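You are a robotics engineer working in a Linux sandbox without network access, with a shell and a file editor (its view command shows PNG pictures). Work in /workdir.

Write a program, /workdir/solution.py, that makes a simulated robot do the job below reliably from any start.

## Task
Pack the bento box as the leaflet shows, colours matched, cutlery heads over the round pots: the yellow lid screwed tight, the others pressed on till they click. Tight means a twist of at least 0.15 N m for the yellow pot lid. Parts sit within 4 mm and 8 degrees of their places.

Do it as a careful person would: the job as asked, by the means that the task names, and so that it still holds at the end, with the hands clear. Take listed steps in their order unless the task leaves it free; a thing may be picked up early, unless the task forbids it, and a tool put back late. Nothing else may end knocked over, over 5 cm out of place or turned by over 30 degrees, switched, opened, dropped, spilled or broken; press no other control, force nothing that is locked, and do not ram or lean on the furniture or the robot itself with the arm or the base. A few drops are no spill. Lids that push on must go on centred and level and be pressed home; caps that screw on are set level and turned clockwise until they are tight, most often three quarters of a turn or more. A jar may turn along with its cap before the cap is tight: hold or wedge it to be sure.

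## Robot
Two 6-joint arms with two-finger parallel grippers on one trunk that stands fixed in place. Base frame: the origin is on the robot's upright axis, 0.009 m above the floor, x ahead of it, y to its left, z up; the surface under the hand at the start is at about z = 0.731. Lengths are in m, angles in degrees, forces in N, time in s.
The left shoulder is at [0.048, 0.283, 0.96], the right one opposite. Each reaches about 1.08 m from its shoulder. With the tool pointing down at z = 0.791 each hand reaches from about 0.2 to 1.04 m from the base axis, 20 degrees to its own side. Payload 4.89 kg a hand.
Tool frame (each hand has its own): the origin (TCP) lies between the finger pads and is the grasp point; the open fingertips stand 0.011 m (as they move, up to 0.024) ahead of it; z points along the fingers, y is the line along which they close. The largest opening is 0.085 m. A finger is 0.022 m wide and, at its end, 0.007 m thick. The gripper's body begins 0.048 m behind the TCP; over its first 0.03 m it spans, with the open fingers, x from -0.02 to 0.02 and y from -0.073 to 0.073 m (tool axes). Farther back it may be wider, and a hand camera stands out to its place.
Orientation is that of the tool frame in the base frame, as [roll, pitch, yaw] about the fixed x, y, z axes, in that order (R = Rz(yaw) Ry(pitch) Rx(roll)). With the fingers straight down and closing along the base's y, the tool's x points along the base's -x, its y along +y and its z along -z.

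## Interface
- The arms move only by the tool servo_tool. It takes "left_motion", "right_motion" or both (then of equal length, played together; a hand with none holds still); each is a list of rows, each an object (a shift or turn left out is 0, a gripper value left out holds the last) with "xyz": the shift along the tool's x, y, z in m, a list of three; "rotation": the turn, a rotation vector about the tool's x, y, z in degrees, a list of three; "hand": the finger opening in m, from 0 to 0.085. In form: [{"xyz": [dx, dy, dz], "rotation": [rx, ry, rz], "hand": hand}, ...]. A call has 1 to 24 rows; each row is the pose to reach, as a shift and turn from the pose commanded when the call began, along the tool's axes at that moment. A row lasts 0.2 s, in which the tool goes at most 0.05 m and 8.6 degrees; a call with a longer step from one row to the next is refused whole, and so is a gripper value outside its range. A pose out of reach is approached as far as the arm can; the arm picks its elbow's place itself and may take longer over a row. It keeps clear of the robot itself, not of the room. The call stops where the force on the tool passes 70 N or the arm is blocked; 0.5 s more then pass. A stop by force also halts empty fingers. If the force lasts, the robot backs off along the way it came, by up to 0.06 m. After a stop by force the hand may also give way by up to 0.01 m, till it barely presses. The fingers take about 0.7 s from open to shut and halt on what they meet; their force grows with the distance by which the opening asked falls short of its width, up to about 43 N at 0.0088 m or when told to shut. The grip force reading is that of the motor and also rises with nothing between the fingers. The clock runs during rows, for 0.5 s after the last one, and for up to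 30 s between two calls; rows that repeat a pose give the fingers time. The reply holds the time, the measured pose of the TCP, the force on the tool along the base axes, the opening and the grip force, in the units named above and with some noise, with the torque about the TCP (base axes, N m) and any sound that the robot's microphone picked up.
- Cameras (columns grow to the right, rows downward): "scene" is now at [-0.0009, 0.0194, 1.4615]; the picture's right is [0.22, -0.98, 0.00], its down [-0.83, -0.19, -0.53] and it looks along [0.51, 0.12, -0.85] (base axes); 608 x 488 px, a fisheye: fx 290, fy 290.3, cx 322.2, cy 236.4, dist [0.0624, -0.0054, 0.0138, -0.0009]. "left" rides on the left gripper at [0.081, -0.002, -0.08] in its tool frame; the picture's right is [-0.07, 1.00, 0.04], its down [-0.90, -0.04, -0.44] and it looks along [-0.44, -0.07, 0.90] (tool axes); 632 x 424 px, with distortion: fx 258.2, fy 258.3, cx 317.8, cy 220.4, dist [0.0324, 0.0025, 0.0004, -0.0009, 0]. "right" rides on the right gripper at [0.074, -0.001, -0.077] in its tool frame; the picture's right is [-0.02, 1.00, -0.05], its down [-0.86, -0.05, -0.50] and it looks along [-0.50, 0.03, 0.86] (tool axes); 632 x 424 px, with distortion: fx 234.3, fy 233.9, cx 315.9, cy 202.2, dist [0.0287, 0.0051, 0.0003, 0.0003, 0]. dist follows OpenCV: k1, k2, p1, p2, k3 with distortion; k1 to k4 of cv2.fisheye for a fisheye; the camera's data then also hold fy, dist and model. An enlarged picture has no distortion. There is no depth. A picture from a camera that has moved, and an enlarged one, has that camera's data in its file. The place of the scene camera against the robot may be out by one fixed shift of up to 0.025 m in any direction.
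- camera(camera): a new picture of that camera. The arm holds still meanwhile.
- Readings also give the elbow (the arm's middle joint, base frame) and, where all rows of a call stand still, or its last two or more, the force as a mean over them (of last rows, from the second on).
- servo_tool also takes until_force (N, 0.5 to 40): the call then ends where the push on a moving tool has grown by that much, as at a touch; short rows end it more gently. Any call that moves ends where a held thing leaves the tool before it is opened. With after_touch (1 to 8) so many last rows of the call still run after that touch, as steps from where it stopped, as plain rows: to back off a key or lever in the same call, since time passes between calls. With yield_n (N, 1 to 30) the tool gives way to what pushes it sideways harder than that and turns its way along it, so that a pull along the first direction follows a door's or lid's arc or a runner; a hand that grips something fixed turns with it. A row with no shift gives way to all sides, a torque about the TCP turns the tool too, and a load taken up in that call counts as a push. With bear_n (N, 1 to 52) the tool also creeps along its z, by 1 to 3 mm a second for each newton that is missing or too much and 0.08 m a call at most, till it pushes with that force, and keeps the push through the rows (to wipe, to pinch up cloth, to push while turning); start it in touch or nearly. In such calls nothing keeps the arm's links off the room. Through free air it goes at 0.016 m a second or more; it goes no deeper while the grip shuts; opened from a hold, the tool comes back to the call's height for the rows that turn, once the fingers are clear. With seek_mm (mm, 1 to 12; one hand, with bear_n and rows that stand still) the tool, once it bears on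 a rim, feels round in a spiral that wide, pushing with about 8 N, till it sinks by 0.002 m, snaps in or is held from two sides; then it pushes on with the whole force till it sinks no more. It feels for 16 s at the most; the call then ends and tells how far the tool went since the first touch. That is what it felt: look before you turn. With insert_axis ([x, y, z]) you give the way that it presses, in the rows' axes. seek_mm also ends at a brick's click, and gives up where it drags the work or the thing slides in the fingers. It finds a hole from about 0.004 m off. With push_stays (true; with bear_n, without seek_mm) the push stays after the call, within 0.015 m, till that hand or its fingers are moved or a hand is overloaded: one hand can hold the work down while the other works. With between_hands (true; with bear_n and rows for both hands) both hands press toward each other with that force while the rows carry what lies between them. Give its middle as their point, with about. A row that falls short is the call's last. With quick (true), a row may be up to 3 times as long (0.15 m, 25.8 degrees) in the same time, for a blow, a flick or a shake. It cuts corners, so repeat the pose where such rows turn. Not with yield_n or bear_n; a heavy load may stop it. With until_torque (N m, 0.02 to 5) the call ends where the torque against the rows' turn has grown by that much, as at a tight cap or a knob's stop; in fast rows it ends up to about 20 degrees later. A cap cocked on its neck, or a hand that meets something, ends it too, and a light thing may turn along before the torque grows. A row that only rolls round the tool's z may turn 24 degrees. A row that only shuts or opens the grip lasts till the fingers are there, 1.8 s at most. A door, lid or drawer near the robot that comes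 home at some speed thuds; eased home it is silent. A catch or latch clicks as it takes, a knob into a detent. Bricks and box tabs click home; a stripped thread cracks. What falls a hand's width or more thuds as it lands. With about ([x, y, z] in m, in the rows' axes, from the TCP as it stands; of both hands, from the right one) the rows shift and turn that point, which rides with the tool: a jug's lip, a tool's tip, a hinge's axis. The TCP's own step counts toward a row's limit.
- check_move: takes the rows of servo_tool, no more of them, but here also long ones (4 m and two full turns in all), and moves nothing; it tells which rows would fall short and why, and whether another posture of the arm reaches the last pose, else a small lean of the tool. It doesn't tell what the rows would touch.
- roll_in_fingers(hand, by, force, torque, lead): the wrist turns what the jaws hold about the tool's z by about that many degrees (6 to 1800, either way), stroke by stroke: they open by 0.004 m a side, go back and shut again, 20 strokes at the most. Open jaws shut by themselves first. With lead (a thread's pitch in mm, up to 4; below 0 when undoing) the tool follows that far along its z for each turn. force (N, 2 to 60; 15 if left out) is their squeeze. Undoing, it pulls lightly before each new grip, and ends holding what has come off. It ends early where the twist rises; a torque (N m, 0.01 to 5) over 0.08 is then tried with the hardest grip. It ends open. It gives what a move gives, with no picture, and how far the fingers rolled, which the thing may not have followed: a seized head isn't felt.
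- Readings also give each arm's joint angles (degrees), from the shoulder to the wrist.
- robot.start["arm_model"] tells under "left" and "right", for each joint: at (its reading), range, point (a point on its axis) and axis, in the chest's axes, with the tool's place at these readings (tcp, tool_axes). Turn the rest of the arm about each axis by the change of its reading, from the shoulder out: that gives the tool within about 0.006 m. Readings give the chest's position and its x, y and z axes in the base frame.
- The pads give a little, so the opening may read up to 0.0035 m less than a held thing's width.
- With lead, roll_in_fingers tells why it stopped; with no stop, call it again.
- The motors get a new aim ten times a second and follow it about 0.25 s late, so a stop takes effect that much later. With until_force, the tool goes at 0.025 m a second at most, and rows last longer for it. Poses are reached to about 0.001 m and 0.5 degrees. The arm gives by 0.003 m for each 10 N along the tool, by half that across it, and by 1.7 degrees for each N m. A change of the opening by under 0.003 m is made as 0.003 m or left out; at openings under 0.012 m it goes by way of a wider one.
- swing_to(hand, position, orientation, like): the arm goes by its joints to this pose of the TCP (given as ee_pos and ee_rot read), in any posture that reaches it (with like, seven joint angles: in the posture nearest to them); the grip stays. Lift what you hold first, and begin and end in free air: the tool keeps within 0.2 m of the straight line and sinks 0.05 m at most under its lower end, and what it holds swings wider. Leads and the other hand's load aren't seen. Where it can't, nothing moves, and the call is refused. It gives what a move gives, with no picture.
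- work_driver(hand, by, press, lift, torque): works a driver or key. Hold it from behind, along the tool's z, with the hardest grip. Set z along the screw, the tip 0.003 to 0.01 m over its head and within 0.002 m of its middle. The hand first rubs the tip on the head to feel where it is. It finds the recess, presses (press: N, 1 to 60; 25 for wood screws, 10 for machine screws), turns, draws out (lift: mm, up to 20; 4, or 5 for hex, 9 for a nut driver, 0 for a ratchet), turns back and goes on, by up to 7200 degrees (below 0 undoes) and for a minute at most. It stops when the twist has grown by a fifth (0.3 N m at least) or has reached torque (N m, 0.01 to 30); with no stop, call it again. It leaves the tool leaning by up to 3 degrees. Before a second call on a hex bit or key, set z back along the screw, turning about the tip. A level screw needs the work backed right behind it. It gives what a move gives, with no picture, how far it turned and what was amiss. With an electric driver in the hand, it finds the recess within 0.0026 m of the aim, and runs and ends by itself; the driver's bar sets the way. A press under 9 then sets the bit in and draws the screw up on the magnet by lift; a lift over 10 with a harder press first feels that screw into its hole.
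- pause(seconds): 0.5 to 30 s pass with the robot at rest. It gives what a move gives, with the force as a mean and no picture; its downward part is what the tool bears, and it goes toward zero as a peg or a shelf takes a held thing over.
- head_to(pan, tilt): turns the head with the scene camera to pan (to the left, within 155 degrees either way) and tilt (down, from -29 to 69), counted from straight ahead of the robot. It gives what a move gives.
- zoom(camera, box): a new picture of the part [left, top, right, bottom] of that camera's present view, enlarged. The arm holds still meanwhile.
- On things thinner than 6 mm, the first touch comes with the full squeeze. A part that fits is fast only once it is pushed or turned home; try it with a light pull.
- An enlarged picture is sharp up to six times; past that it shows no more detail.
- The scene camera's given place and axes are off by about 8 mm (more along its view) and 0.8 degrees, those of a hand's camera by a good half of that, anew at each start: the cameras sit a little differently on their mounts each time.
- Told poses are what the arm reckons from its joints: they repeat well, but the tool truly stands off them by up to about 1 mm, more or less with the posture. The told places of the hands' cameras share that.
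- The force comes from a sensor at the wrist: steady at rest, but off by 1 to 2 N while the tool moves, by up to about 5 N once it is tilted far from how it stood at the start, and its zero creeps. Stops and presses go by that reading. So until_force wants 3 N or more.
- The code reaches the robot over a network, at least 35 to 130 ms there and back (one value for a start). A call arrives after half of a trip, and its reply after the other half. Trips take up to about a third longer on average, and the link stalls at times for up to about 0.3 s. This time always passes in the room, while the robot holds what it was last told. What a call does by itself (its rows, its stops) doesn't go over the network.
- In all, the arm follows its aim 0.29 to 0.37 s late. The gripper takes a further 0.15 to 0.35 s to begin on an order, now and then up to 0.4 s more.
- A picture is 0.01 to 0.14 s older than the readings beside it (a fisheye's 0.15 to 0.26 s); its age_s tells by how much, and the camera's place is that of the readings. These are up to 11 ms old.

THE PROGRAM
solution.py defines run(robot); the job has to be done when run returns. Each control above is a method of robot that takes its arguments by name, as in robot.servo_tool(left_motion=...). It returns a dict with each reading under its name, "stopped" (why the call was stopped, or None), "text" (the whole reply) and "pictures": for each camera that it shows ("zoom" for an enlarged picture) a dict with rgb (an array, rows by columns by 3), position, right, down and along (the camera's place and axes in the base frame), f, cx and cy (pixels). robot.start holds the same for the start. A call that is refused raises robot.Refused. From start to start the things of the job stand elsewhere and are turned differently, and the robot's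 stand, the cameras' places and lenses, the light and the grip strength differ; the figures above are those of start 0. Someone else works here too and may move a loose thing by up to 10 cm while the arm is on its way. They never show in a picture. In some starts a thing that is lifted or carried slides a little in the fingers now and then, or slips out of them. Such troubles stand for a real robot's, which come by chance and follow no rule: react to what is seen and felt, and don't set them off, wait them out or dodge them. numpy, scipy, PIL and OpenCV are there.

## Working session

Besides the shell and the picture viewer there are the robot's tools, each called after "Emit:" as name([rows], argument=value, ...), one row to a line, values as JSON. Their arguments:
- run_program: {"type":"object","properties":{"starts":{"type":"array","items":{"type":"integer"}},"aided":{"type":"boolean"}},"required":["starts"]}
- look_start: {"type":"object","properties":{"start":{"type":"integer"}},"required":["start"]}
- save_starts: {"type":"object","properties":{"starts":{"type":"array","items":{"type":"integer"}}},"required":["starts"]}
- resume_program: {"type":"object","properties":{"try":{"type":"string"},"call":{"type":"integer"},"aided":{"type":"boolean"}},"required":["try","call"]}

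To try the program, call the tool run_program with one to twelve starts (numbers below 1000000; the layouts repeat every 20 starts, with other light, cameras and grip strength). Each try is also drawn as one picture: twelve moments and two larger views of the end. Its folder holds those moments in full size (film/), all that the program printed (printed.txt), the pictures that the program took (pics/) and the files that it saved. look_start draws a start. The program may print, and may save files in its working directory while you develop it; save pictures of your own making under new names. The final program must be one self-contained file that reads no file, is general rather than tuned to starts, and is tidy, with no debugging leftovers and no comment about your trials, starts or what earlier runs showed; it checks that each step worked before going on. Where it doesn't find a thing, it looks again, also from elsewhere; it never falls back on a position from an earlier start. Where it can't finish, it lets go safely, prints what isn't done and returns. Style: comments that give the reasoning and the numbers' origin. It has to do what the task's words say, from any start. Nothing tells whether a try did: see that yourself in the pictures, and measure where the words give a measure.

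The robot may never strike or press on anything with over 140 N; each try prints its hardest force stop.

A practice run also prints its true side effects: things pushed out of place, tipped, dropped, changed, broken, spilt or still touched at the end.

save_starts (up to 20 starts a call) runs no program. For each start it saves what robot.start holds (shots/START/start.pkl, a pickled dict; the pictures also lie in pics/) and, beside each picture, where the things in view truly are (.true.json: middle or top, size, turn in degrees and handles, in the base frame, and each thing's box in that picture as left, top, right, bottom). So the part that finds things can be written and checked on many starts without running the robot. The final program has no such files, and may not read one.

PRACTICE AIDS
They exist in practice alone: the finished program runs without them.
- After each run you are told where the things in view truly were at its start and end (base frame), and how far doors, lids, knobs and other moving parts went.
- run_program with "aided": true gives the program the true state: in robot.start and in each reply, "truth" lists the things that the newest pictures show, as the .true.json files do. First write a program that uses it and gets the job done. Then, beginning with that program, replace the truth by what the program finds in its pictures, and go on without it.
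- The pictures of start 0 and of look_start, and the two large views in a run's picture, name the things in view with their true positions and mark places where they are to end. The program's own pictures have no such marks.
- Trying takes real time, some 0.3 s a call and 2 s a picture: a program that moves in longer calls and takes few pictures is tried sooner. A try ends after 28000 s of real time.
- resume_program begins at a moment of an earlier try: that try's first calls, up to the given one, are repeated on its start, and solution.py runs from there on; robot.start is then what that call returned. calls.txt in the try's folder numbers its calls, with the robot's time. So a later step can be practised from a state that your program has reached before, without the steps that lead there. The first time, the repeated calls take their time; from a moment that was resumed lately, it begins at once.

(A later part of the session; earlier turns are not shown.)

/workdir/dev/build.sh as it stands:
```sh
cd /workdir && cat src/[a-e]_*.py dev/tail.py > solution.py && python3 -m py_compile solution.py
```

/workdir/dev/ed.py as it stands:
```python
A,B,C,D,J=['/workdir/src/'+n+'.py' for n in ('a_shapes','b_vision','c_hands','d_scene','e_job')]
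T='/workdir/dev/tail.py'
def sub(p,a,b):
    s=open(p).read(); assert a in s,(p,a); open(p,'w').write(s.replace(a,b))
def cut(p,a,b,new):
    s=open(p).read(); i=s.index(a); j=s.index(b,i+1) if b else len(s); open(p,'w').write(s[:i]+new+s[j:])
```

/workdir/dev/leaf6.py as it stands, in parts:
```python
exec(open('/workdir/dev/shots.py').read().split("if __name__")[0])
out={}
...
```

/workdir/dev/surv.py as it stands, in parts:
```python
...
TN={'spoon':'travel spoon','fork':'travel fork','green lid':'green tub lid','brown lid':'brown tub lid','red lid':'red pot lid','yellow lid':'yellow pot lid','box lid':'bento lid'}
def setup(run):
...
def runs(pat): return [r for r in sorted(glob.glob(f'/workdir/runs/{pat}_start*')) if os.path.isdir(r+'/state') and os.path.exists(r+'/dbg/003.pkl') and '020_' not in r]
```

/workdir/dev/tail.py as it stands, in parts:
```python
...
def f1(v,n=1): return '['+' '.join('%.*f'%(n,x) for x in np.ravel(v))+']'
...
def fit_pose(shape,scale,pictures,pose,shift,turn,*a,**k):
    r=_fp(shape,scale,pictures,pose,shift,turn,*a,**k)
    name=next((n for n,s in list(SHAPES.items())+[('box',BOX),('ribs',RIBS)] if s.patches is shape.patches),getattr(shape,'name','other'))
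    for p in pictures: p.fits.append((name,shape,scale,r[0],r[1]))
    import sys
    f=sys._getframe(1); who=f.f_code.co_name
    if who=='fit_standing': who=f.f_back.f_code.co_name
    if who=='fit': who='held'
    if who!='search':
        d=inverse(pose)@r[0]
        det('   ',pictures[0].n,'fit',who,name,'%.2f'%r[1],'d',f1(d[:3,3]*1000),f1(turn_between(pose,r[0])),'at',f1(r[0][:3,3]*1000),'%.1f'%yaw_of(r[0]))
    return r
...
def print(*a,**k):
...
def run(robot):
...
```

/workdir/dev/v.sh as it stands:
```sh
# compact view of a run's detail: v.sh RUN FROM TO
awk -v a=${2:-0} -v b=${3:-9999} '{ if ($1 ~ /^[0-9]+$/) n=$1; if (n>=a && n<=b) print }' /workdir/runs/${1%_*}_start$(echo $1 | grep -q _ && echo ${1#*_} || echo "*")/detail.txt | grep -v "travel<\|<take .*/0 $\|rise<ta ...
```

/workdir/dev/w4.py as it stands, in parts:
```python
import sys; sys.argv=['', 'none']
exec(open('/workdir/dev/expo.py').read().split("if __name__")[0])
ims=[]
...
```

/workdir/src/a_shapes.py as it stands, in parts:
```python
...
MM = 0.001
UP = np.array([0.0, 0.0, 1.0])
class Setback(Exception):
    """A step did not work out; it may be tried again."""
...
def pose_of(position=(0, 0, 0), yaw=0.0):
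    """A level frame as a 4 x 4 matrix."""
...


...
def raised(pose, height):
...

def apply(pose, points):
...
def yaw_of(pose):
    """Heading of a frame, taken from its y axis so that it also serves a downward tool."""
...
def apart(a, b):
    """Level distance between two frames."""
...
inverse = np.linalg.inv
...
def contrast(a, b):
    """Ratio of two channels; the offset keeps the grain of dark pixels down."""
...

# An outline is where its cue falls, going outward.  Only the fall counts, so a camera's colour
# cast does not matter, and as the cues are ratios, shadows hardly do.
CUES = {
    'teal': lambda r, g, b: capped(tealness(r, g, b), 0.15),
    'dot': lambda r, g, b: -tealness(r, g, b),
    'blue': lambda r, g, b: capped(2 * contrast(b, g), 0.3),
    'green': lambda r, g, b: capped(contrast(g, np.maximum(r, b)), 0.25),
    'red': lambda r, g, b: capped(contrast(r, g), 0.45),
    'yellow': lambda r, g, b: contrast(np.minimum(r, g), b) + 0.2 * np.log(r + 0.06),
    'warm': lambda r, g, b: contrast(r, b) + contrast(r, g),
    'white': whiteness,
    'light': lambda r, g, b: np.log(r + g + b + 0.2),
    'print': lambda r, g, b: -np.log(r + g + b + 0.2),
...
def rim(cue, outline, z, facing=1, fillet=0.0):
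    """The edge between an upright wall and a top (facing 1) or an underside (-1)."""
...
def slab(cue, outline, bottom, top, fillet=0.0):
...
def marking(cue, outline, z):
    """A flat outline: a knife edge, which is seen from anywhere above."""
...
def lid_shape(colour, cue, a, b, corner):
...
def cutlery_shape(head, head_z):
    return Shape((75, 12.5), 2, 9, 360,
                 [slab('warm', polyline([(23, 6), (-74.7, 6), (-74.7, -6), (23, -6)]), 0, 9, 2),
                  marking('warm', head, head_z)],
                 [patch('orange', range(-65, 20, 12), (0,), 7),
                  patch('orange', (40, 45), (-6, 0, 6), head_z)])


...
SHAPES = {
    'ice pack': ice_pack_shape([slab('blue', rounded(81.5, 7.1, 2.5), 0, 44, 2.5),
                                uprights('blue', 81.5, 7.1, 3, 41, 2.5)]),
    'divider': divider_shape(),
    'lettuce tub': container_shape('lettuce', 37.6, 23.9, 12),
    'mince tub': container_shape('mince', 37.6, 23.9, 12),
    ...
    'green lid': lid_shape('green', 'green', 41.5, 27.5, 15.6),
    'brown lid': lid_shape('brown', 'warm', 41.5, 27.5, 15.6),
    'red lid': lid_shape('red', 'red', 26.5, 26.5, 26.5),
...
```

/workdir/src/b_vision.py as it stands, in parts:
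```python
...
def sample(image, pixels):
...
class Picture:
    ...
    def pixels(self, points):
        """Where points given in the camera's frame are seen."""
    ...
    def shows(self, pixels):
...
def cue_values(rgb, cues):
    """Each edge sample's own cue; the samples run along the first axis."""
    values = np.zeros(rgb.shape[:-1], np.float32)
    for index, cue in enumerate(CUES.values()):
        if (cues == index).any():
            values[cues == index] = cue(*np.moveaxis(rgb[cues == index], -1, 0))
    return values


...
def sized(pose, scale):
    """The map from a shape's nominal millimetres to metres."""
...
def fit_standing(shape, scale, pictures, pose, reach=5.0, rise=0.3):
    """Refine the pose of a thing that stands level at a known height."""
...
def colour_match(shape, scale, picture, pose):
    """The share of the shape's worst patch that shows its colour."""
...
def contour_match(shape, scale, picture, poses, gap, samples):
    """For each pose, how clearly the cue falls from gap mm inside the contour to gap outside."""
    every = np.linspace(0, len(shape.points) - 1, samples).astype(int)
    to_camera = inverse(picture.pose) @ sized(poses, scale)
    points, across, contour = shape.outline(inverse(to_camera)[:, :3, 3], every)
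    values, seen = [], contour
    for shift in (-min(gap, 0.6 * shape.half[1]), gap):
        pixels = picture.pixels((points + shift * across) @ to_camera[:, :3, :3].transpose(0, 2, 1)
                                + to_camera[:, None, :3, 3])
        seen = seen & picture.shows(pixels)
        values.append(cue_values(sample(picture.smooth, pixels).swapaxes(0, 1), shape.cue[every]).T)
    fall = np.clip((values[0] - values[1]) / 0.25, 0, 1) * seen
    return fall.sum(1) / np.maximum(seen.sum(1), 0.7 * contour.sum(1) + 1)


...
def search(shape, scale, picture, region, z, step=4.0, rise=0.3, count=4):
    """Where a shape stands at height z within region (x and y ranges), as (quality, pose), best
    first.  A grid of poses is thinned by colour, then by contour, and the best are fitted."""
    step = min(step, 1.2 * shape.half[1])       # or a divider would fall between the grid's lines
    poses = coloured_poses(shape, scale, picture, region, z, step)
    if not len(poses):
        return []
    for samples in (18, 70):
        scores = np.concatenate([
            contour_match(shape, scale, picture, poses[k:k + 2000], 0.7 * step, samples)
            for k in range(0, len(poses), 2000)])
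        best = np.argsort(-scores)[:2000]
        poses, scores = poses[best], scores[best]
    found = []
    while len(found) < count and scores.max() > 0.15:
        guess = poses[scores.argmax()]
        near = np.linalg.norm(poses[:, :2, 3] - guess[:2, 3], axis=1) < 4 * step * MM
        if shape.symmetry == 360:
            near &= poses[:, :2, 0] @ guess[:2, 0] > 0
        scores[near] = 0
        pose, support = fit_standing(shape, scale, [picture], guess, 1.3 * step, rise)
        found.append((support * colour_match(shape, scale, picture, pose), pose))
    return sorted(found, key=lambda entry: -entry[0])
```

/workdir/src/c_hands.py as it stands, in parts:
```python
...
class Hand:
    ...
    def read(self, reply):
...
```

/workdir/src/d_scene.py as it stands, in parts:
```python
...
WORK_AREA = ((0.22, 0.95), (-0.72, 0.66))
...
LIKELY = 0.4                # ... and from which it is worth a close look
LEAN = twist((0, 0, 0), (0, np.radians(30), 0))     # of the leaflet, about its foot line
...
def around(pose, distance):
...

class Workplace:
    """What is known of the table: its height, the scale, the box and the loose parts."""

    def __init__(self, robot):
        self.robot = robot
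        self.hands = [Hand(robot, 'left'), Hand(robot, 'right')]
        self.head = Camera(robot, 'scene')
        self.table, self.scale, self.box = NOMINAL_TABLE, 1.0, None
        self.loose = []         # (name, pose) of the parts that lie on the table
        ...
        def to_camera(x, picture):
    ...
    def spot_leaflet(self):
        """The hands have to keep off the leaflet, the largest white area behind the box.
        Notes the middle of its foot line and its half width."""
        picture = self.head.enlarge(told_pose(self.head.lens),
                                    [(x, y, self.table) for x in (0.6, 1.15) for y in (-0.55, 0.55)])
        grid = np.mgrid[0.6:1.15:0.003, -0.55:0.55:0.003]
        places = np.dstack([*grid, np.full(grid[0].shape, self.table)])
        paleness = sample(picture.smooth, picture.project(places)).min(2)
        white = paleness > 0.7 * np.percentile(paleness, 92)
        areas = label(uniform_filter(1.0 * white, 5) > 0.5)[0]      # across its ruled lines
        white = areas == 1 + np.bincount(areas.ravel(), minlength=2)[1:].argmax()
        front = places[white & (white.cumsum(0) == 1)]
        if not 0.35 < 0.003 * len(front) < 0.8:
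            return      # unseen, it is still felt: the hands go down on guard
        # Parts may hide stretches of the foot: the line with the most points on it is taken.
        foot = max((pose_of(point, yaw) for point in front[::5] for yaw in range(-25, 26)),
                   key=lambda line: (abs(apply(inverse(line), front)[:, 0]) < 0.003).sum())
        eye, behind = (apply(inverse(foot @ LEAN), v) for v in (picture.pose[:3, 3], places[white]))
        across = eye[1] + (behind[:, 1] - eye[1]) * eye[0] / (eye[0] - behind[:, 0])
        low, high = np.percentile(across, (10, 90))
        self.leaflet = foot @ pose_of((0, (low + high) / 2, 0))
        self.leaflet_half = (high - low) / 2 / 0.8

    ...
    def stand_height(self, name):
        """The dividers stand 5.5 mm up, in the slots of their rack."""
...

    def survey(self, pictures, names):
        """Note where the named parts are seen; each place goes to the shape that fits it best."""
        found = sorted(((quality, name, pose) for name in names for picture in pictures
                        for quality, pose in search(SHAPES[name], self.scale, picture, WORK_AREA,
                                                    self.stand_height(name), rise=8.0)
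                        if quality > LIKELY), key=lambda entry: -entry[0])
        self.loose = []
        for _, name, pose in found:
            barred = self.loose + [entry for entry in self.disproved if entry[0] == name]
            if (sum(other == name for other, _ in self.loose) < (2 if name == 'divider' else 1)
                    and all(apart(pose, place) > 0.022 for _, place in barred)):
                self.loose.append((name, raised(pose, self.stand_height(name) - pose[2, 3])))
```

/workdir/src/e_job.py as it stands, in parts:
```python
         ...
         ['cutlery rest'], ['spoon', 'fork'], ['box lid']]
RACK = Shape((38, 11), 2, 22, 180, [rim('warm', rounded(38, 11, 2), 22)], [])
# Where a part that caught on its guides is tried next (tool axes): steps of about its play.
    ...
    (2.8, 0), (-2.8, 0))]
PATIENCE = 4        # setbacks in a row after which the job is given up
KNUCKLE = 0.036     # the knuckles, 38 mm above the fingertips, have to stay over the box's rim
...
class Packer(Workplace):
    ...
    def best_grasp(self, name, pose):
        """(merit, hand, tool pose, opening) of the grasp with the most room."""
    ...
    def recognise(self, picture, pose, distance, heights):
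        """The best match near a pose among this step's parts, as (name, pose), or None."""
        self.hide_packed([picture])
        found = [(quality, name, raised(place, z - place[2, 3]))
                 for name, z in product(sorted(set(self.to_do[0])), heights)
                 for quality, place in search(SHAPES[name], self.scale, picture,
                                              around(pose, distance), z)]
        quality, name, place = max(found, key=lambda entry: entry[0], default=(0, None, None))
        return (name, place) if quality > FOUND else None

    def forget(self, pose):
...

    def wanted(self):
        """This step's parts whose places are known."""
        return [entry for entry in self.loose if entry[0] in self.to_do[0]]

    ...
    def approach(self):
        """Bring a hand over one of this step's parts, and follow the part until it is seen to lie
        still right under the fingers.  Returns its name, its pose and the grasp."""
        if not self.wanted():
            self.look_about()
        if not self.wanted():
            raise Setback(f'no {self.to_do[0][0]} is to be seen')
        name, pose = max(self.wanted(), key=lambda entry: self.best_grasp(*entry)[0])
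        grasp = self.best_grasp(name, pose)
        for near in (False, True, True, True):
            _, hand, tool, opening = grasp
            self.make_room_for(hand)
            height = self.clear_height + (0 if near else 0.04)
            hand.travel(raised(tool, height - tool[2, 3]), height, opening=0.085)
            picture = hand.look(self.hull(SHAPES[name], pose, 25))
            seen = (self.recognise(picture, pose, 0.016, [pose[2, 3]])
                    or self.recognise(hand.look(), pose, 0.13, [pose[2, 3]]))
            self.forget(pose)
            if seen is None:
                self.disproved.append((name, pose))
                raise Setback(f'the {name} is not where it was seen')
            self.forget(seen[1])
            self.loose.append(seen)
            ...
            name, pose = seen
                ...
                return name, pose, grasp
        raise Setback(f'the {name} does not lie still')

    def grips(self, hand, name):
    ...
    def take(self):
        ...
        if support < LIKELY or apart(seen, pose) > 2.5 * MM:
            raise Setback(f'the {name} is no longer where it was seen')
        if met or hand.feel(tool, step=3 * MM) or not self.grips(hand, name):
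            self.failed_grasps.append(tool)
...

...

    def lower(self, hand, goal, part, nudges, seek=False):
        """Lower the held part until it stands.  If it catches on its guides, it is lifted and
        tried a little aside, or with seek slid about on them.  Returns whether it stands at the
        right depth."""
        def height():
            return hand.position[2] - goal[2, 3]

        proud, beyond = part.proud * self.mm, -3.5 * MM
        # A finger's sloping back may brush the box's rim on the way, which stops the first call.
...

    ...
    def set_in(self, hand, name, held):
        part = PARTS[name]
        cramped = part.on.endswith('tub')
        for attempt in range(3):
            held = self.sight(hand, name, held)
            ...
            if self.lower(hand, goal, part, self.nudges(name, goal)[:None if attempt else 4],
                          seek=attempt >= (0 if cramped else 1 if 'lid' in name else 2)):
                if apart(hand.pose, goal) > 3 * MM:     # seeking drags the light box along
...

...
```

```bash
cd /workdir && python3 - <<'EOF'
exec(open('dev/ed.py').read())
cut(D,"    def survey(self",None,'''    def behind_leaflet(self, pose):
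        """A part that seems to stand there is only a picture on the leaflet, or its edge."""
        x, y, _ = (inverse(self.leaflet) @ pose)[:3, 3]
        return x > 0 and abs(y) < self.leaflet_half + 0.04 + x / 2

    def on_other_part(self, name, pose):
        """Whether a third of the part's outline would lie on a part that has been noted."""
        hull = self.hull(SHAPES[name], pose)
        return any((abs(apply(inverse(sized(place, self.scale)), hull)[:, :2])
                    < SHAPES[other].half + 4).all(1).mean() > 1 / 3 or apart(pose, place) < 0.022
                   for other, place in self.loose)

    def survey(self, pictures, names):
        """Note where the named parts are seen.  Each place goes to the shape that fits it best,
        to a divider last, as the white edges of other parts may pass for one."""
        found = [(quality - 0.3 * sum(other == name and apart(pose, place) < 0.022
                                      for other, place in self.disproved), name, pose)
                 for name, picture in product(names, pictures)
                 for quality, pose in search(SHAPES[name], self.scale, picture, WORK_AREA,
                                             self.stand_height(name), rise=8.0, count=6)]
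        self.loose = []
        for quality, name, pose in sorted(found, key=lambda e: (e[1] == 'divider') / 5 - e[0]):
            missing = sum(other == name for other, _ in self.loose) < 1 + (name == 'divider')
            if missing and quality > LIKELY and not (self.behind_leaflet(pose)
                                                     or self.on_other_part(name, pose)):
                self.loose.append((name, raised(pose, self.stand_height(name) - pose[2, 3])))
''')
sub(J,"""                                              around(pose, distance), z)]
""","""                                              around(pose, distance), z)
                 if not self.behind_leaflet(place)]
""")
sub(J,"""    def wanted(self):""",'''    def doubt(self, name, pose, reason):
        """A close look has not borne out a part's place."""
        self.forget(pose)
        self.disproved.append((name, pose))
        raise Setback(f'the {name} {reason}')

    def wanted(self):''')
sub(J,"""        name, pose = max(self.wanted(), key=lambda entry: self.best_grasp(*entry)[0])
""","""        name, pose = noted = max(self.wanted(), key=lambda entry: self.best_grasp(*entry)[0])
""")
sub(J,"""            if seen is None:
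                self.disproved.append((name, pose))
                raise Setback(f'the {name} is not where it was seen')
""","""            if seen is None:
                break
""")
sub(J,"""        raise Setback(f'the {name} does not lie still')
""","""        self.forget(pose)
        self.doubt(*noted, 'is not where it was seen')
""")
sub(J,"""            raise Setback(f'the {name} is no longer where it was seen')
""","""            self.doubt(name, pose, 'is no longer where it was seen')
""")
sub(J,"def lower(self, hand, goal, part, nudges, seek=False):","def lower(self, hand, goal, part, nudges, seek=False, slid=0.0):")
sub(J,"""        right depth.\"\"\"
        def height""","""        right depth.  slid: how far it seems to have slid down in the fingers, which is unsure.\"\"\"
        def height""")
sub(J,"part.proud * self.mm, -3.5 * MM","part.proud * self.mm, -3.5 * MM - max(slid, 0)")
sub(J,"""        cramped = part.on.endswith('tub')
""","""        cramped, depth = part.on.endswith('tub'), held[2, 3]
""")
sub(J,"""else 1 if 'lid' in name else 2)):""","""else 1 if 'lid' in name else 2),
                          slid=held[2, 3] - depth):""")
EOF
cat > dev/surv3.py <<'EOF'
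exec(open('/workdir/dev/surv.py').read())
def one(run):
    w,pics,truth=setup(run); t0=time.time()
    w.survey(pics,SHAPES); out=[]; used=set()
    for name,pose in w.loose:
        T=[t for t in truth if t['name']==TN.get(name,name)]
        d=[np.linalg.norm(np.array(t['centre'][:2])-pose[:2,3]) for t in T]
        if not d or min(d)>0.016: out.append('%s off %s'%(name,f1(np.array(d)*1000,0)))
    miss=[n for n in SHAPES if n not in dict(w.loose)]
    return run[-12:]+' %d %.0fs '%(len(w.loose),time.time()-t0)+' '.join(out)+(' MISSING %s'%miss if miss else '')
if __name__=='__main__':
    with Pool(2) as P:
        for l in P.imap(one,sum((runs(a) for a in sys.argv[1:]),[])): print(l)
EOF
python3 dev/surv3.py '02[5-9]' '03*'
```

```text
/025_start20 15 26s 
/025_start24 15 35s 
/025_start25 15 32s 
/025_start27 15 30s 
/025_start28 15 33s 
/025_start29 14 33s  MISSING ['red lid']
/026_start21 15 38s 
/026_start22 15 31s spoon off [324] fork off [329]
/026_start23 15 22s 
/026_start25 15 30s 
/026_start26 15 27s 
/026_start49 14 33s  MISSING ['red lid']
/028_start40 15 45s 
/028_start42 15 37s 
/028_start43 15 31s 
/028_start44 15 36s 
/028_start47 15 31s 
/028_start48 15 35s 
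031_start102 15 21s 
031_start103 15 30s 
031_start122 15 40s 
/031_start44 15 39s 
/031_start67 15 32s brown lid off [650]
/031_start69 14 40s  MISSING ['red lid']
```

```bash
cd /workdir && cat dev/expo.py dev/shots.py; cat > tmp/t.py <<'EOF'
exec(open('/workdir/dev/surv.py').read())
w,pics,truth=setup('/workdir/runs/031_start69')
for t in truth: print(t['name'],f1(np.array(t['centre'])*1000,0),f1(apply(inverse(w.leaflet),t['centre'])*1000,0))
print(w.leaflet_half, yaw_of(w.leaflet))
import cProfile,pstats
cProfile.run('w.survey(pics,SHAPES)','tmp/prof'); pstats.Stats('tmp/prof').sort_stats('cumtime').print_stats(12)
EOF
python3 tmp/t.py | cut -c1-150
```

```text
# searches on approach pictures brought to extreme exposures / casts
import re,os
os.environ['OMP_NUM_THREADS']='1'; os.environ['OPENBLAS_NUM_THREADS']='1'
exec(open('/workdir/dev/off.py').read())
from multiprocessing import Pool
cv2.setNumThreads(1)
MED={'lettuce tub':.5,'mince tub':.28,'salsa pot':.54,'dressing pot':.71,'green lid':.49,'brown lid':.38,'red lid':.64,'yellow lid':.77,'ice pack':.8,'divider':.85,'cutlery rest':.85,'box lid':.44,'spoon':.8,'fork':.8}
CASES=[(0.52,(1,1,1)),(1.65,(1,1,1)),(1.0,(1.08,1,0.9)),(1.0,(0.92,1,1.1)),(1.0,(1,1.07,1)),(1.0,(1,0.93,1))]
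jobs=[]
for d in sorted(glob.glob('/workdir/runs/%s_start*'%sys.argv[1])):
    last=None
    for l in open(d+'/detail.txt'):
        m=re.match(r'\s*(\d+) search',l)
        if m: last=int(m[1])
        m=re.match(r'== approach (.*) \[(.*?)\] (\S+)',l)
        if m and (len(sys.argv)<3 or m[1] in sys.argv[2:]): jobs.append((d,last,m[1],pose_of(np.array(m[2].split(),float)/1000,float(m[3]))))
def relit(p,g):
    q=Picture(dict(p.D['data'],rgb=np.clip(p.D['data']['rgb']*g,0,255).astype(np.uint8)),p.camera); q.clear=p.clear; return q
def work(j):
    d,n,name,pose=j; p=loadp(d+'/dbg/%03d.pkl'%n); s=p.D['fits'][0][1]; sh=SHAPES[name]
    px=p.project(apply(sized(pose,s),sh.patches[0][1])); v=np.median(sample(p.smooth,px)[p.shows(px)].max(-1))/MED[name]
    out=[]
    for e,c in CASES:
        q=relit(p,np.array(c)*(e/v if e!=1 else 1))
        r=search(sh,s,q,around(pose,0.016),pose[2,3])
        out.append((r[0][0],1000*apart(r[0][1],pose)) if r else (0,0))
    return name,d[14:].replace('_start','_')+':%d'%n,out
if __name__=='__main__':
    R=Pool(os.cpu_count()).map(work,jobs)
    for name in MED:
        r=[x for x in R if x[0]==name]
        if not r: continue
        a=np.array([x[2] for x in r])
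        print('%-13s %d'%(name,len(r)),' | '.join('%2d %.2f %.1f'%((a[:,k,0]<0.5).sum(),a[:,k,0].min(),a[a[:,k,0]>0.5,k,1].max(initial=0)) for k in range(len(CASES))),r[a[:,:,0].min(1).argmin()][1])
# part colours and search quality in the saved start pictures
import json,os
os.environ['OMP_NUM_THREADS']='1'; os.environ['OPENBLAS_NUM_THREADS']='1'
exec(open('/workdir/dev/off.py').read())
from multiprocessing import Pool
cv2.setNumThreads(1)
NT={'travel spoon':'spoon','travel fork':'fork','green tub lid':'green lid','brown tub lid':'brown lid','red pot lid':'red lid','yellow pot lid':'yellow lid','bento lid':'box lid'}
def view(lens,target,half,size=300):
    told=told_pose(lens); z=unit(np.array(target)-told[:3,3]); x=unit(np.cross(told[:3,1],z)); y=np.cross(z,x)
    f=size/2*np.linalg.norm(np.array(target)-told[:3,3])/half
    u,v=np.meshgrid(*[(np.arange(size)-size/2)/f]*2); rays=(u[...,None]*x+v[...,None]*y+z)@told[:3,:3]
    a=rays[...,:2]/rays[...,2:]; r=np.linalg.norm(a,axis=2,keepdims=True)+1e-9; k=lens['dist']
    if lens.get('model')=='fisheye':
        t=np.arctan(r); a=a/r*t*(1+k[0]*t**2+k[1]*t**4+k[2]*t**6+k[3]*t**8)
    else: a=a*(1+k[0]*r**2+k[1]*r**4)
    px=(a*(lens['f'],lens['fy'])+(lens['cx'],lens['cy'])).astype(np.float32)
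    p=Picture(dict(rgb=cv2.remap(lens['rgb'],px,None,cv2.INTER_CUBIC),f=f,cx=size/2,cy=size/2,position=told[:3,3],right=x,down=y,along=z),Cam('x',np.eye(4)))
    p.clear&=cv2.erode(cv2.remap(np.ones(lens['rgb'].shape[:2],np.uint8),px,None,cv2.INTER_NEAREST),np.ones((7,7)))
    return p
def work(n):
    S=pickle.load(open(f'/workdir/shots/{n}/start.pkl','rb'))['pictures']; out=[]
    T={c:json.load(open(f'/workdir/shots/{n}/pics/000_{c}.true.json')) for c in S}
    T={c:(t if isinstance(t,list) else t['things']) for c,t in T.items()}
    b=[t for c in T for t in T[c] if t['name']=='bento box'][0]; s=max(b['size'][:2])/0.2275; table=b['foot_top_z'][0]
    for c in S:
        for t in T[c]:
            name=NT.get(t['name'],t['name'])
            if name not in SHAPES or name=='divider': continue
            sh=SHAPES[name]; p=view(S[c],t['centre'],sh.half[0]*MM+0.055,int((2 if c=="scene" else 3)*(sh.half[0]+55)))
            if p.clear.mean()<0.8: continue
            pose=pose_of((*t['centre'][:2],table))
            r=search(sh,s,p,around(pose,0.045 if c=="scene" else 0.022),table,rise=8.0)
            q,po=r[0] if r else (0,pose_of(pose[:3,3],t['yaw']+90*(t['size'][1]>t['size'][0])))
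            rgb=np.median(sample(p.smooth,p.project(apply(sized(po,s),sh.patches[0][1]))),0)
            out.append((name,n,c,q,rgb,np.median(p.rgb[p.clear>0],0),cv2.resize(draw(p,[(sh,po)] if r else [],s),(110,110),interpolation=cv2.INTER_AREA)))
    return out
def hsv(rgb): return cv2.cvtColor(np.array(rgb,np.float32)[None],cv2.COLOR_RGB2HSV)[0]
if __name__=='__main__':
    R=sum(Pool(2).map(work,sorted(map(int,os.listdir('/workdir/shots')))),[]); pickle.dump(R,open('/workdir/tmp/shots.pkl','wb')); rows=[]
    for name in SHAPES:
        r=sorted((x for x in R if x[0]==name),key=lambda x:x[3])
        if not r: continue
        c=SHAPES[name].patches[0][0]; a=hsv([x[4] for x in r if x[3]>0.4]); a[:,0]=wrap(a[:,0]-COLOURS[c][0])+COLOURS[c][0]; P=(0,2,50,98,100)
        print('%-13s %3d miss %2d h %s s %s v %s'%(name,len(r),len(r)-len(a),f1(np.percentile(a[:,0],P),0),f1(np.percentile(a[:,1],P),2),f1(np.percentile(a[:,2],P),2)))
        rows.append(np.hstack([cv2.putText(x[6].copy(),'%d%s %.2f'%(x[1],x[2][0],x[3]),(1,10),0,0.4,(255,255,0)) for x in r[:12]]))
    cv2.imwrite('/workdir/tmp/a.png',np.vstack(rows)[...,::-1])
bento box [649 -123 771] [-224 7 34]
ice pack [480 30 758] [-417 128 21]
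divider [463 -553 763] [-333 -449 26]
divider [431 -562 763] [-362 -463 26]
lettuce tub [784 -225 755] [-73 -70 18]
mince tub [699 -356 755] [-134 -214 18]
salsa pot [442 -354 755] [-388 -257 18]
dressing pot [705 -429 755] [-116 -285 18]
travel fork [459 -161 742] [-405 -64 5]
travel spoon [478 338 742] [-472 431 5]
cutlery rest [530 232 744] [-403 336 7]
green tub lid [519 -319 743] [-318 -209 6]
brown tub lid [541 -406 743] [-281 -291 6]
red pot lid [863 -432 743] [40 -260 6]
yellow pot lid [593 -595 743] [-197 -468 6]
bento lid [736 219 754] [-198 359 17]
0.22511949128823816 -10.0
Mon Jan  4 16:57:11 2027    tmp/prof

         3230247 function calls in 39.232 seconds

   Ordered by: cumulative time
   List reduced from 227 to 12 due to restriction <12>

   ncalls  tottime  percall  cumtime  percall filename:lineno(function)
        1    0.000    0.000   39.232   39.232 {built-in method builtins.exec}
        1    0.000    0.000   39.232   39.232 <string>:1(<module>)
        1    0.001    0.001   39.232   39.232 <string>:1029(survey)
       42    0.099    0.002   39.226    0.934 <string>:586(search)
     3788    3.721    0.001   34.616    0.009 <string>:541(contour_match)
     5084    3.189    0.001   17.007    0.003 <string>:239(outline)
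   199233   11.633    0.000   11.633    0.000 {method 'reduce' of 'numpy.ufunc' objects}
    94513    0.042    0.000    7.886    0.000 {method 'sum' of 'numpy.ndarray' objects}
    11464    1.118    0.000    5.294    0.000 <string>:48(unit)
    22336    0.218    0.000    4.838    0.000 <string>:363(sample)
    22336    4.406    0.000    4.406    0.000 {remap}
```

```bash
cd /workdir && python3 - <<'EOF'
exec(open('dev/ed.py').read())
cut(D,"    def behind_leaflet","    def on_other_part",'''    def find(self, name, picture, region, z, **options):
        """Where a part is seen, as (quality, name, pose).  The leaflet's edge is no divider."""
        return [(quality, name, raised(pose, z - pose[2, 3]))
                for quality, pose in search(SHAPES[name], self.scale, picture, region, z, **options)
                if name != 'divider' or (inverse(self.leaflet) @ pose)[0, 3] < 0
                or abs(across_leaflet(self.leaflet, picture, pose[:3, 3] + 0.044 * UP))
                > self.leaflet_half + 0.015]

''')
cut(D,"        found = [(quality - 0.3",None,'''        found = [(quality - 0.3 * sum(other == name and apart(pose, place) < 0.022
                                      for other, place in self.disproved), name, pose)
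                 for sought, picture in product(names, pictures)
                 for quality, name, pose in self.find(sought, picture, WORK_AREA,
                                                      self.stand_height(sought), rise=8.0, count=6)]
        self.loose = []
        for quality, name, pose in sorted(found, key=lambda e: (e[1] == 'divider') / 5 - e[0]):
            missing = sum(other == name for other, _ in self.loose) < 1 + (name == 'divider')
            if missing and quality > LIKELY and not self.on_other_part(name, pose):
                self.loose.append((name, pose))
''')
sub(D,"""        eye, behind = (apply(inverse(foot @ LEAN), v) for v in (picture.pose[:3, 3], places[white]))
        across = eye[1] + (behind[:, 1] - eye[1]) * eye[0] / (eye[0] - behind[:, 0])
        low, high = np.percentile(across, (10, 90))
""","""        low, high = np.percentile(across_leaflet(foot, picture, places[white]), (10, 90))
""")
sub(D,"""class Workplace:""",'''def across_leaflet(foot, picture, points):
    """How far aside of the leaflet's middle the lines of sight to these points cross its plane."""
    eye, points = (apply(inverse(foot @ LEAN), v).T for v in (picture.pose[:3, 3], points))
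    return eye[1] + (points[1] - eye[1]) * eye[0] / (eye[0] - points[0])


class Workplace:''')
cut(J,"        found = [(quality, name, raised(place","        quality, name, place = max",'''        found = [entry for name, z in product(sorted(set(self.to_do[0])), heights)
                 for entry in self.find(name, picture, around(pose, distance), z)]
''')
EOF
python3 dev/expo.py '0[23][5681]' 'brown lid' spoon fork
cp src/a_shapes.py tmp/a_old.py; cp src/b_vision.py tmp/b_old.py
python3 - <<'EOF'
exec(open('/workdir/dev/ed.py').read())
sub(A,"""# An outline is where its cue""",'''def own_tint(r, g, b):
    """Nearness to the tint of the innermost samples: wood may differ from brown in any way."""
    tint = np.array([2 * contrast(r, g), contrast(g, b)])
    return -np.linalg.norm(tint - np.median(tint[:, :, :1], axis=1, keepdims=True), axis=0)


# An outline is where its cue''')
sub(A,"""    'white': whiteness,
""","""    'brown': own_tint,
    'white': whiteness,
""")
sub(A,"lid_shape('brown', 'warm',","lid_shape('brown', 'brown',")
sub(B,'''the samples run along the first axis."""''','''the samples run along the first axis, and outward the second."""''')
cut(B,"    values, seen = [], contour","    return fall.sum(1)",'''    pixels = np.array([picture.pixels((points + shift * across) @ to_camera[:, :3, :3].swapaxes(1, 2)
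                                      + to_camera[:, None, :3, 3])
                       for shift in (-min(gap, 0.6 * shape.half[1]), gap)])
    seen = contour & picture.shows(pixels).all(0)
    values = cue_values(np.moveaxis(sample(picture.smooth, pixels), 2, 0), shape.cue[every])
    fall = np.clip((values[:, 0] - values[:, 1]).T / 0.25, 0, 1) * seen
''')
EOF
python3 dev/expo.py '0[23][5681]' 'brown lid' spoon fork
```

```text
brown lid     25  0 0.82 0.2 |  0 0.89 0.1 |  0 0.84 0.1 |  0 0.89 0.1 |  0 0.87 0.1 |  0 0.89 0.1 031_69:434
spoon         24  0 0.79 2.8 |  4 0.33 3.4 |  1 0.39 2.6 |  2 0.41 2.5 |  1 0.43 2.5 |  1 0.39 2.6 031_122:459
fork          21  0 0.87 0.3 |  4 0.44 0.4 |  0 0.83 0.3 |  0 0.83 0.6 |  0 0.83 0.3 |  0 0.83 0.3 026_25:489
brown lid     25  0 0.79 0.3 |  0 0.80 0.4 |  0 0.77 0.3 |  0 0.80 0.5 |  0 0.80 0.4 |  0 0.80 0.4 026_25:391
spoon         24  0 0.79 2.8 |  4 0.33 3.4 |  1 0.39 2.6 |  2 0.41 2.5 |  1 0.43 2.5 |  1 0.39 2.6 031_122:459
fork          21  0 0.87 0.3 |  4 0.44 0.4 |  0 0.83 0.3 |  0 0.83 0.6 |  0 0.83 0.3 |  0 0.83 0.3 026_25:489
```

```bash
cd /workdir && W=150 sh dev/v.sh 031_122 455 475 | grep "search\|fit\|!!"; python3 dev/shots.py
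```

```text
 455 fit inspect cutlery rest 0.89 d [0.1 0.2 0.0] [0.0 0.0 -0.1] at [680.7 12.4 780.8] -94.9
 457 search fork [0.48 0.23 0.20 0.14] [470.1 129.3 730.4] -104.8
 457 search spoon [0.94 0.94 0.28 0.13] [469.6 129.7 730.2] -105.4
 459 search fork [0.41 0.30 0.22 0.16] [468.4 125.2 730.6] -105.1
 459 search spoon [0.70 0.60 0.38 0.33] [470.3 132.0 730.5] -105.1
 462 fit take spoon 0.96 d [2.7 -0.4 0.1] [0.0 0.0 -0.2] at [469.2 129.5 730.6] -105.3
!!!! 462 the spoon is no longer where it was seen; trying again
 466 search fork [0.44 0.43 0.18 0.17] [471.7 128.7 730.5] -106.0
 466 search spoon [0.93 0.70 0.30 0.18] [469.8 129.7 730.1] -105.4
 468 search fork [0.41 0.32 0.19 0.19] [468.6 125.7 730.6] -105.2
 468 search spoon [0.93 0.67 0.30 0.28] [469.5 129.4 730.1] -105.4
 471 fit take spoon 0.96 d [0.2 -0.2 -0.0] [0.0 0.0 0.1] at [469.2 129.3 730.5] -105.3
ice pack       62 miss  0 h [198 199 207 213 213] s [0.49 0.50 0.59 0.67 0.67] v [0.58 0.60 0.79 0.99 1.08]
lettuce tub   106 miss  2 h [75 78 86 96 96] s [0.50 0.57 0.70 0.82 0.84] v [0.34 0.37 0.50 0.69 0.80]
mince tub      94 miss  1 h [17 21 27 33 35] s [0.63 0.66 0.80 0.94 0.95] v [0.18 0.19 0.26 0.37 0.48]
salsa pot      95 miss  2 h [8 9 16 22 23] s [0.73 0.75 0.90 0.97 0.98] v [0.35 0.36 0.51 0.75 0.89]
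dressing pot  103 miss  1 h [31 32 39 49 49] s [0.51 0.52 0.65 0.78 0.82] v [0.49 0.54 0.73 0.97 1.00]
green lid      87 miss  0 h [98 102 110 118 120] s [0.60 0.62 0.74 0.91 0.96] v [0.35 0.37 0.52 0.68 0.85]
brown lid      90 miss  1 h [23 25 32 37 38] s [0.53 0.60 0.78 0.94 1.00] v [0.27 0.29 0.40 0.53 0.63]
red lid       101 miss  1 h [-8 -3 6 11 13] s [0.77 0.77 0.90 0.99 1.00] v [0.40 0.44 0.65 0.84 1.00]
yellow lid     94 miss  0 h [40 43 49 55 59] s [0.65 0.68 0.89 0.99 1.00] v [0.62 0.65 0.82 0.98 1.00]
cutlery rest   80 miss  0 h [-177 -145 44 156 177] s [0.00 0.00 0.08 0.21 0.27] v [0.57 0.62 0.80 1.00 1.00]
spoon          54 miss  0 h [23 23 29 35 36] s [0.74 0.80 0.90 0.95 1.00] v [0.57 0.60 0.77 0.97 0.98]
fork           55 miss  0 h [22 24 28 34 34] s [0.79 0.80 0.89 0.95 0.96] v [0.54 0.57 0.79 0.97 1.00]
box lid        99 miss  2 h [163 167 178 190 192] s [0.47 0.52 0.68 0.89 0.90] v [0.29 0.31 0.44 0.62 0.67]
```

View /workdir/tmp/a.png

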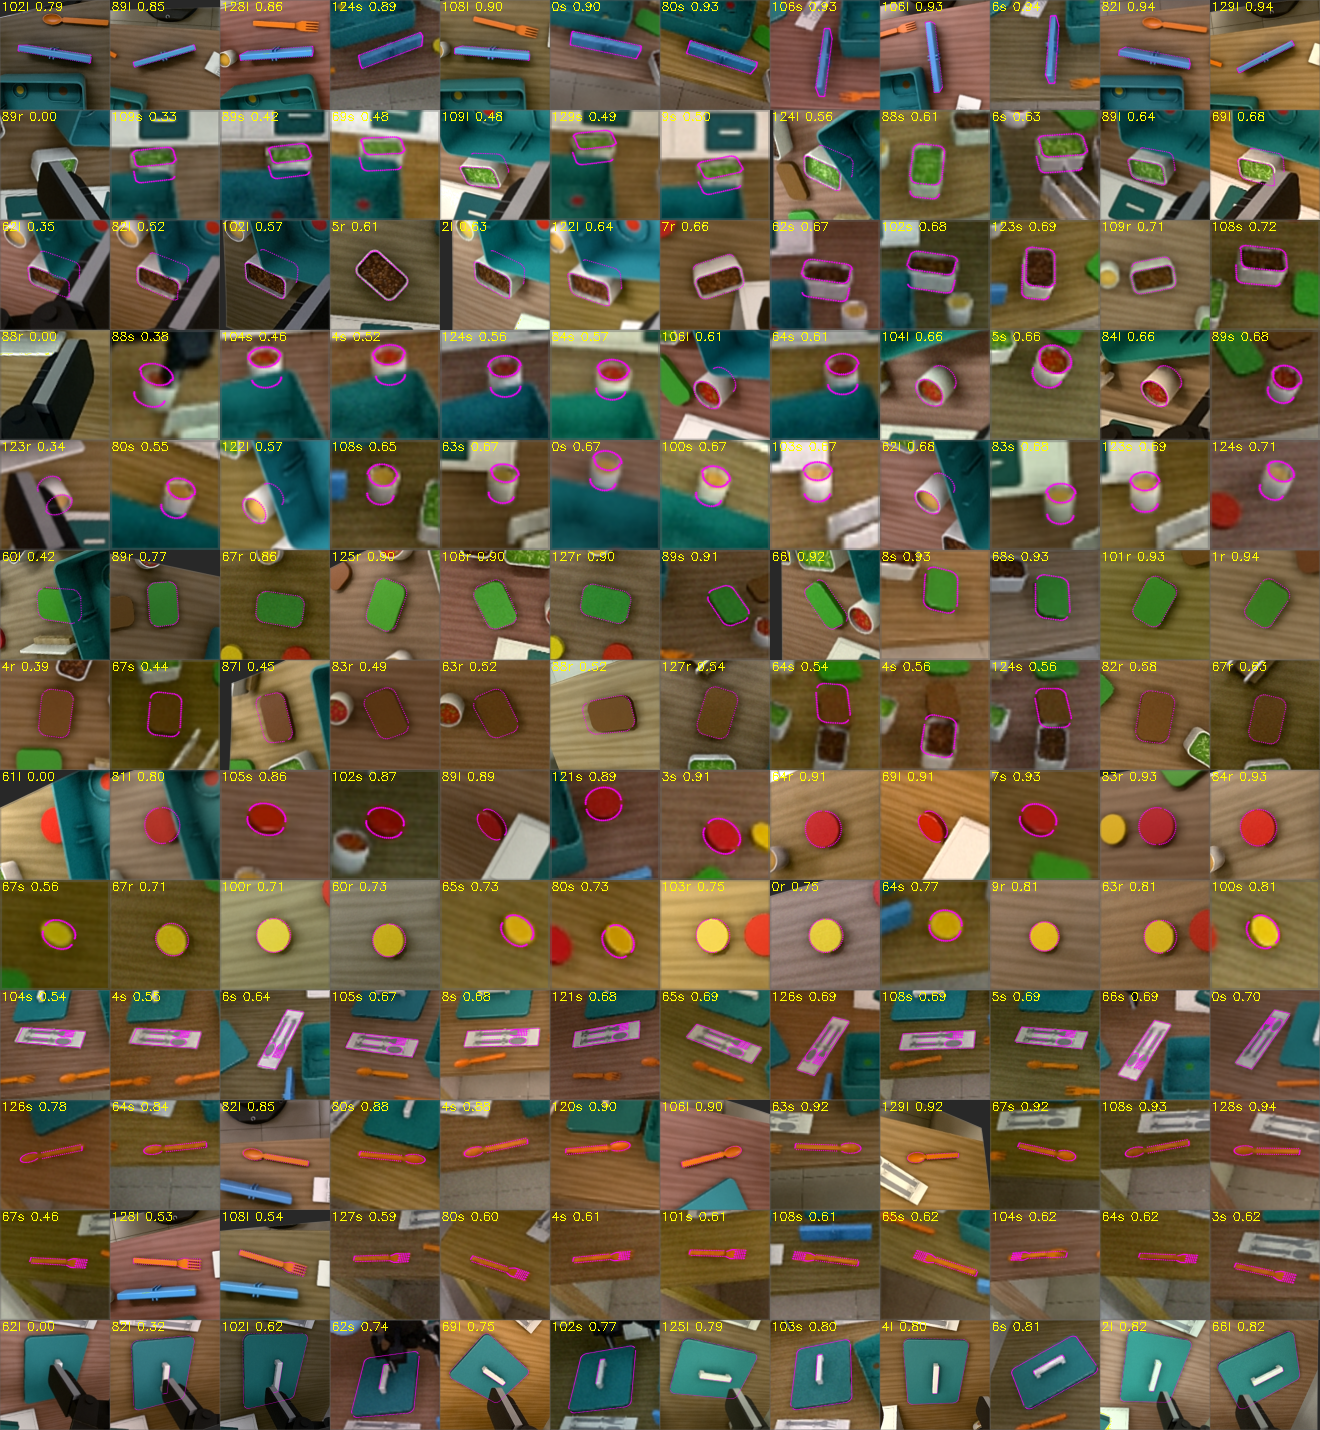

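```bash
cd /workdir && cat > dev/brown.py <<'EOF'
import sys; sys.argv=['x','0[23][5681]','brown lid']
s=open('/workdir/dev/shots.py').read(); exec(s[:s.index("if __name__")].replace("name not in SHAPES or name=='divider'","name!='brown lid'")); work1=work
s=open('/workdir/dev/expo.py').read(); exec(s[s.index('MED='):s.index("if __name__")]); work2=work
def proj(k,o,L=0):
    def cue(r,g,b):
        t=np.array([k*(r-g)/(r+g+o),(g-b)/(g+b+o),L*np.log(r+g+b+0.2)])
        d=np.median(t[:,:,:1]-t[:,:,-1:],axis=1,keepdims=True)
        return 1.5*(t*d).sum(0)/(np.linalg.norm(d,axis=0)+0.03)
    return cue
V={'warm':CUES['warm'],'own':own_tint,'rg':lambda r,g,b:contrast(r,b)*0.5+2.5*contrast(r,g),'p2':proj(2,0.06),'p2o':proj(2,0.02),'p3':proj(3,0.06),'p2L':proj(2,0.06,0.3)}
def w1(a): CUES['brown']=V[a[0]]; return [x[1:4] for x in work1(a[1])]
def w2(a): CUES['brown']=V[a[0]]; return work2(a[1])
if __name__=='__main__':
    P=Pool(2)
    for v in V:
        R=sum(P.map(w1,[(v,int(n)) for n in os.listdir('/workdir/shots')]),[]); q=[x[2] for x in R]
        a=np.array([x[2] for x in P.map(w2,[(v,j) for j in jobs])])
        print(v,f1(np.percentile(q,(0,3,10,25,50)),2),[x[:2] for x in sorted(R,key=lambda x:x[2])[:4]],'close',f1(np.percentile(a[...,0],(0,10,50)),2),'%.1f'%a[...,1].max(),flush=True)
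EOF
python3 dev/brown.py
```

```text
warm [0.37 0.50 0.64 0.77 0.85] [(67, 'scene'), (4, 'right'), (67, 'right'), (64, 'right')] close [0.82 0.91 0.99] 0.2
own [0.39 0.48 0.56 0.73 0.82] [(4, 'right'), (67, 'scene'), (87, 'left'), (83, 'right')] close [0.77 0.85 0.96] 0.5
rg [0.46 0.58 0.67 0.77 0.87] [(4, 'right'), (4, 'scene'), (83, 'right'), (64, 'right')] close [0.84 0.93 0.99] 0.2
p2 [0.43 0.62 0.67 0.79 0.86] [(4, 'right'), (4, 'scene'), (83, 'right'), (122, 'right')] close [0.41 0.92 0.99] 4.3
p2o [0.51 0.61 0.69 0.77 0.86] [(4, 'right'), (122, 'right'), (124, 'scene'), (4, 'scene')] close [0.44 0.92 0.99] 4.3
p3 [0.47 0.65 0.71 0.79 0.87] [(4, 'right'), (124, 'scene'), (4, 'scene'), (83, 'right')] close [0.88 0.94 1.00] 0.2
p2L [0.42 0.62 0.69 0.77 0.84] [(4, 'right'), (83, 'right'), (64, 'scene'), (124, 'scene')] close [0.43 0.91 0.99] 4.3
```

```bash
cd /workdir && python3 - <<'EOF'
exec(open('/workdir/dev/ed.py').read())
cut(A,"def own_tint","# An outline is where",'''def own_tint(r, g, b):
    """The tint in which a part differs from what is round it, as brown may from wood in any way.
    The first axis runs along the outline, the second across it."""
    tint = np.array([4.5 * contrast(r, g), 1.5 * contrast(g, b)])
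    step = np.median(tint[:, :, :1] - tint[:, :, -1:], axis=1, keepdims=True)
    return (tint * step).sum(0) / (np.linalg.norm(step, axis=0) + 0.045)


''')
sub(B,'''the samples run along the first axis, and outward the second."""''','''the samples run along the first axis."""''')
cut(B,"    found = []\n    while len(found)",None,'''    found = []

    def fit(guess, reach):
        pose, support = fit_standing(shape, scale, [picture], guess, reach, rise)
        found.append((support * colour_match(shape, scale, picture, pose), pose))
        found.sort(key=lambda entry: -entry[0])

    while len(found) < count and scores.max() > 0.15:
        guess = poses[scores.argmax()]
        near = np.linalg.norm(poses[:, :2, 3] - guess[:2, 3], axis=1) < 4 * step * MM
        if shape.symmetry == 360:
            near &= poses[:, :2, 0] @ guess[:2, 0] > 0
        scores[near] = 0
        fit(guess, 1.3 * step)
    for (_, best), along in product(found[:1], (-2.5, 2.5)):    # its ends may be on wrong edges
        fit(best @ pose_of((along * MM, 0, 0)), 1.8)
    return found
''')
EOF
python3 dev/expo.py '0[23][5681]' 'brown lid' spoon fork
sed -i "s/slab('warm', polyline/slab('brown', polyline/; s/marking('warm', head/marking('brown', head/" src/a_shapes.py;  python3 dev/expo.py '0[23][5681]' spoon fork
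```

```text
brown lid     25  0 0.88 0.2 |  0 0.89 0.1 |  0 0.89 0.2 |  0 0.88 0.1 |  0 0.88 0.1 |  0 0.88 0.2 025_20:340
spoon         24  0 0.79 2.8 |  4 0.38 3.4 |  1 0.39 2.8 |  1 0.41 2.8 |  1 0.43 2.8 |  1 0.40 2.8 031_122:459
fork          21  0 0.89 0.4 |  4 0.44 0.3 |  0 0.87 0.4 |  0 0.88 0.6 |  0 0.87 0.4 |  0 0.87 0.3 026_25:489
spoon         24  0 0.79 2.8 |  2 0.46 2.5 |  0 0.80 2.8 |  0 0.83 2.8 |  0 0.91 2.8 |  0 0.93 2.8 031_122:459
fork          21  0 0.92 0.5 |  2 0.45 3.3 |  0 0.89 0.3 |  0 0.92 0.3 |  0 0.92 0.3 |  0 0.92 0.3 025_20:467
```

```bash
cd /workdir && python3 dev/held.py '0[23][681]' spoon fork 'brown lid' | cut -c1-400; python3 - <<'EOF'
exec(open('/workdir/dev/ed.py').read())
sub(A,"""    'warm': lambda r, g, b: contrast(r, b) + contrast(r, g),
    'brown': own_tint,
""","""    'tint': own_tint,
""")
sub(A,"slab('brown', polyline","slab('tint', polyline"); sub(A,"marking('brown', head","marking('tint', head"); sub(A,"lid_shape('brown', 'brown',","lid_shape('brown', 'tint',")
sub(J,"rim('warm',","rim('tint',")
EOF
cp src/a_shapes.py tmp/a_new.py; sed -i "s/'tint': own_tint/'tint': lambda r, g, b: contrast(r, b) + contrast(r, g)/" src/a_shapes.py; python3 dev/held.py '0[23][681]' spoon fork 'brown lid' | cut -c1-400; cp tmp/a_new.py src/a_shapes.py
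```

```text
brown lid 68 bad 1 still 0 down 0 026_23:309 (5, -4) [5 -3] 0;
spoon 68 bad 8 still 1 down 3 031_69:537 (0, 0) [0 5] -3; 031_69:537 (0, -7.5) [0 4] -3; 031_69:537 (0, -4) [0 5] -3;
fork 61 bad 10 still 2 down 4 028_40:493 (0, 0) [-3 2] 0; 028_47:488 (0, 0) [0 4] -3; 028_40:493 (0, -7.5) [-3 2] 0;
brown lid 68 bad 0 still 0 down 0
spoon 68 bad 9 still 1 down 3 031_69:537 (0, 0) [0 5] -3; 031_69:537 (0, -7.5) [0 4] -3; 031_69:537 (0, -4) [1 3] -2;
fork 61 bad 10 still 2 down 4 028_40:493 (0, 0) [-3 2] 0; 028_47:488 (0, 0) [-0 5] -2; 028_40:493 (0, -7.5) [-3 2] 0;
```

```bash
cd /workdir && sed -i 's/^PATIENCE = 4 /PATIENCE = 6 /' src/e_job.py && sed -i "s/if who=='fit': who='held'/if who=='fit': who='search' if f.f_back.f_code.co_name=='search' or f.f_back.f_back.f_code.co_name=='search' else 'held'/" dev/tail.py && python3 dev/surv3.py '03*' && sh dev/build.sh
```

```text
031_start102 15 24s 
031_start103 15 33s 
031_start122 15 43s 
/031_start44 15 41s brown lid off [20]
/031_start67 15 34s 
/031_start69 15 41s 
```

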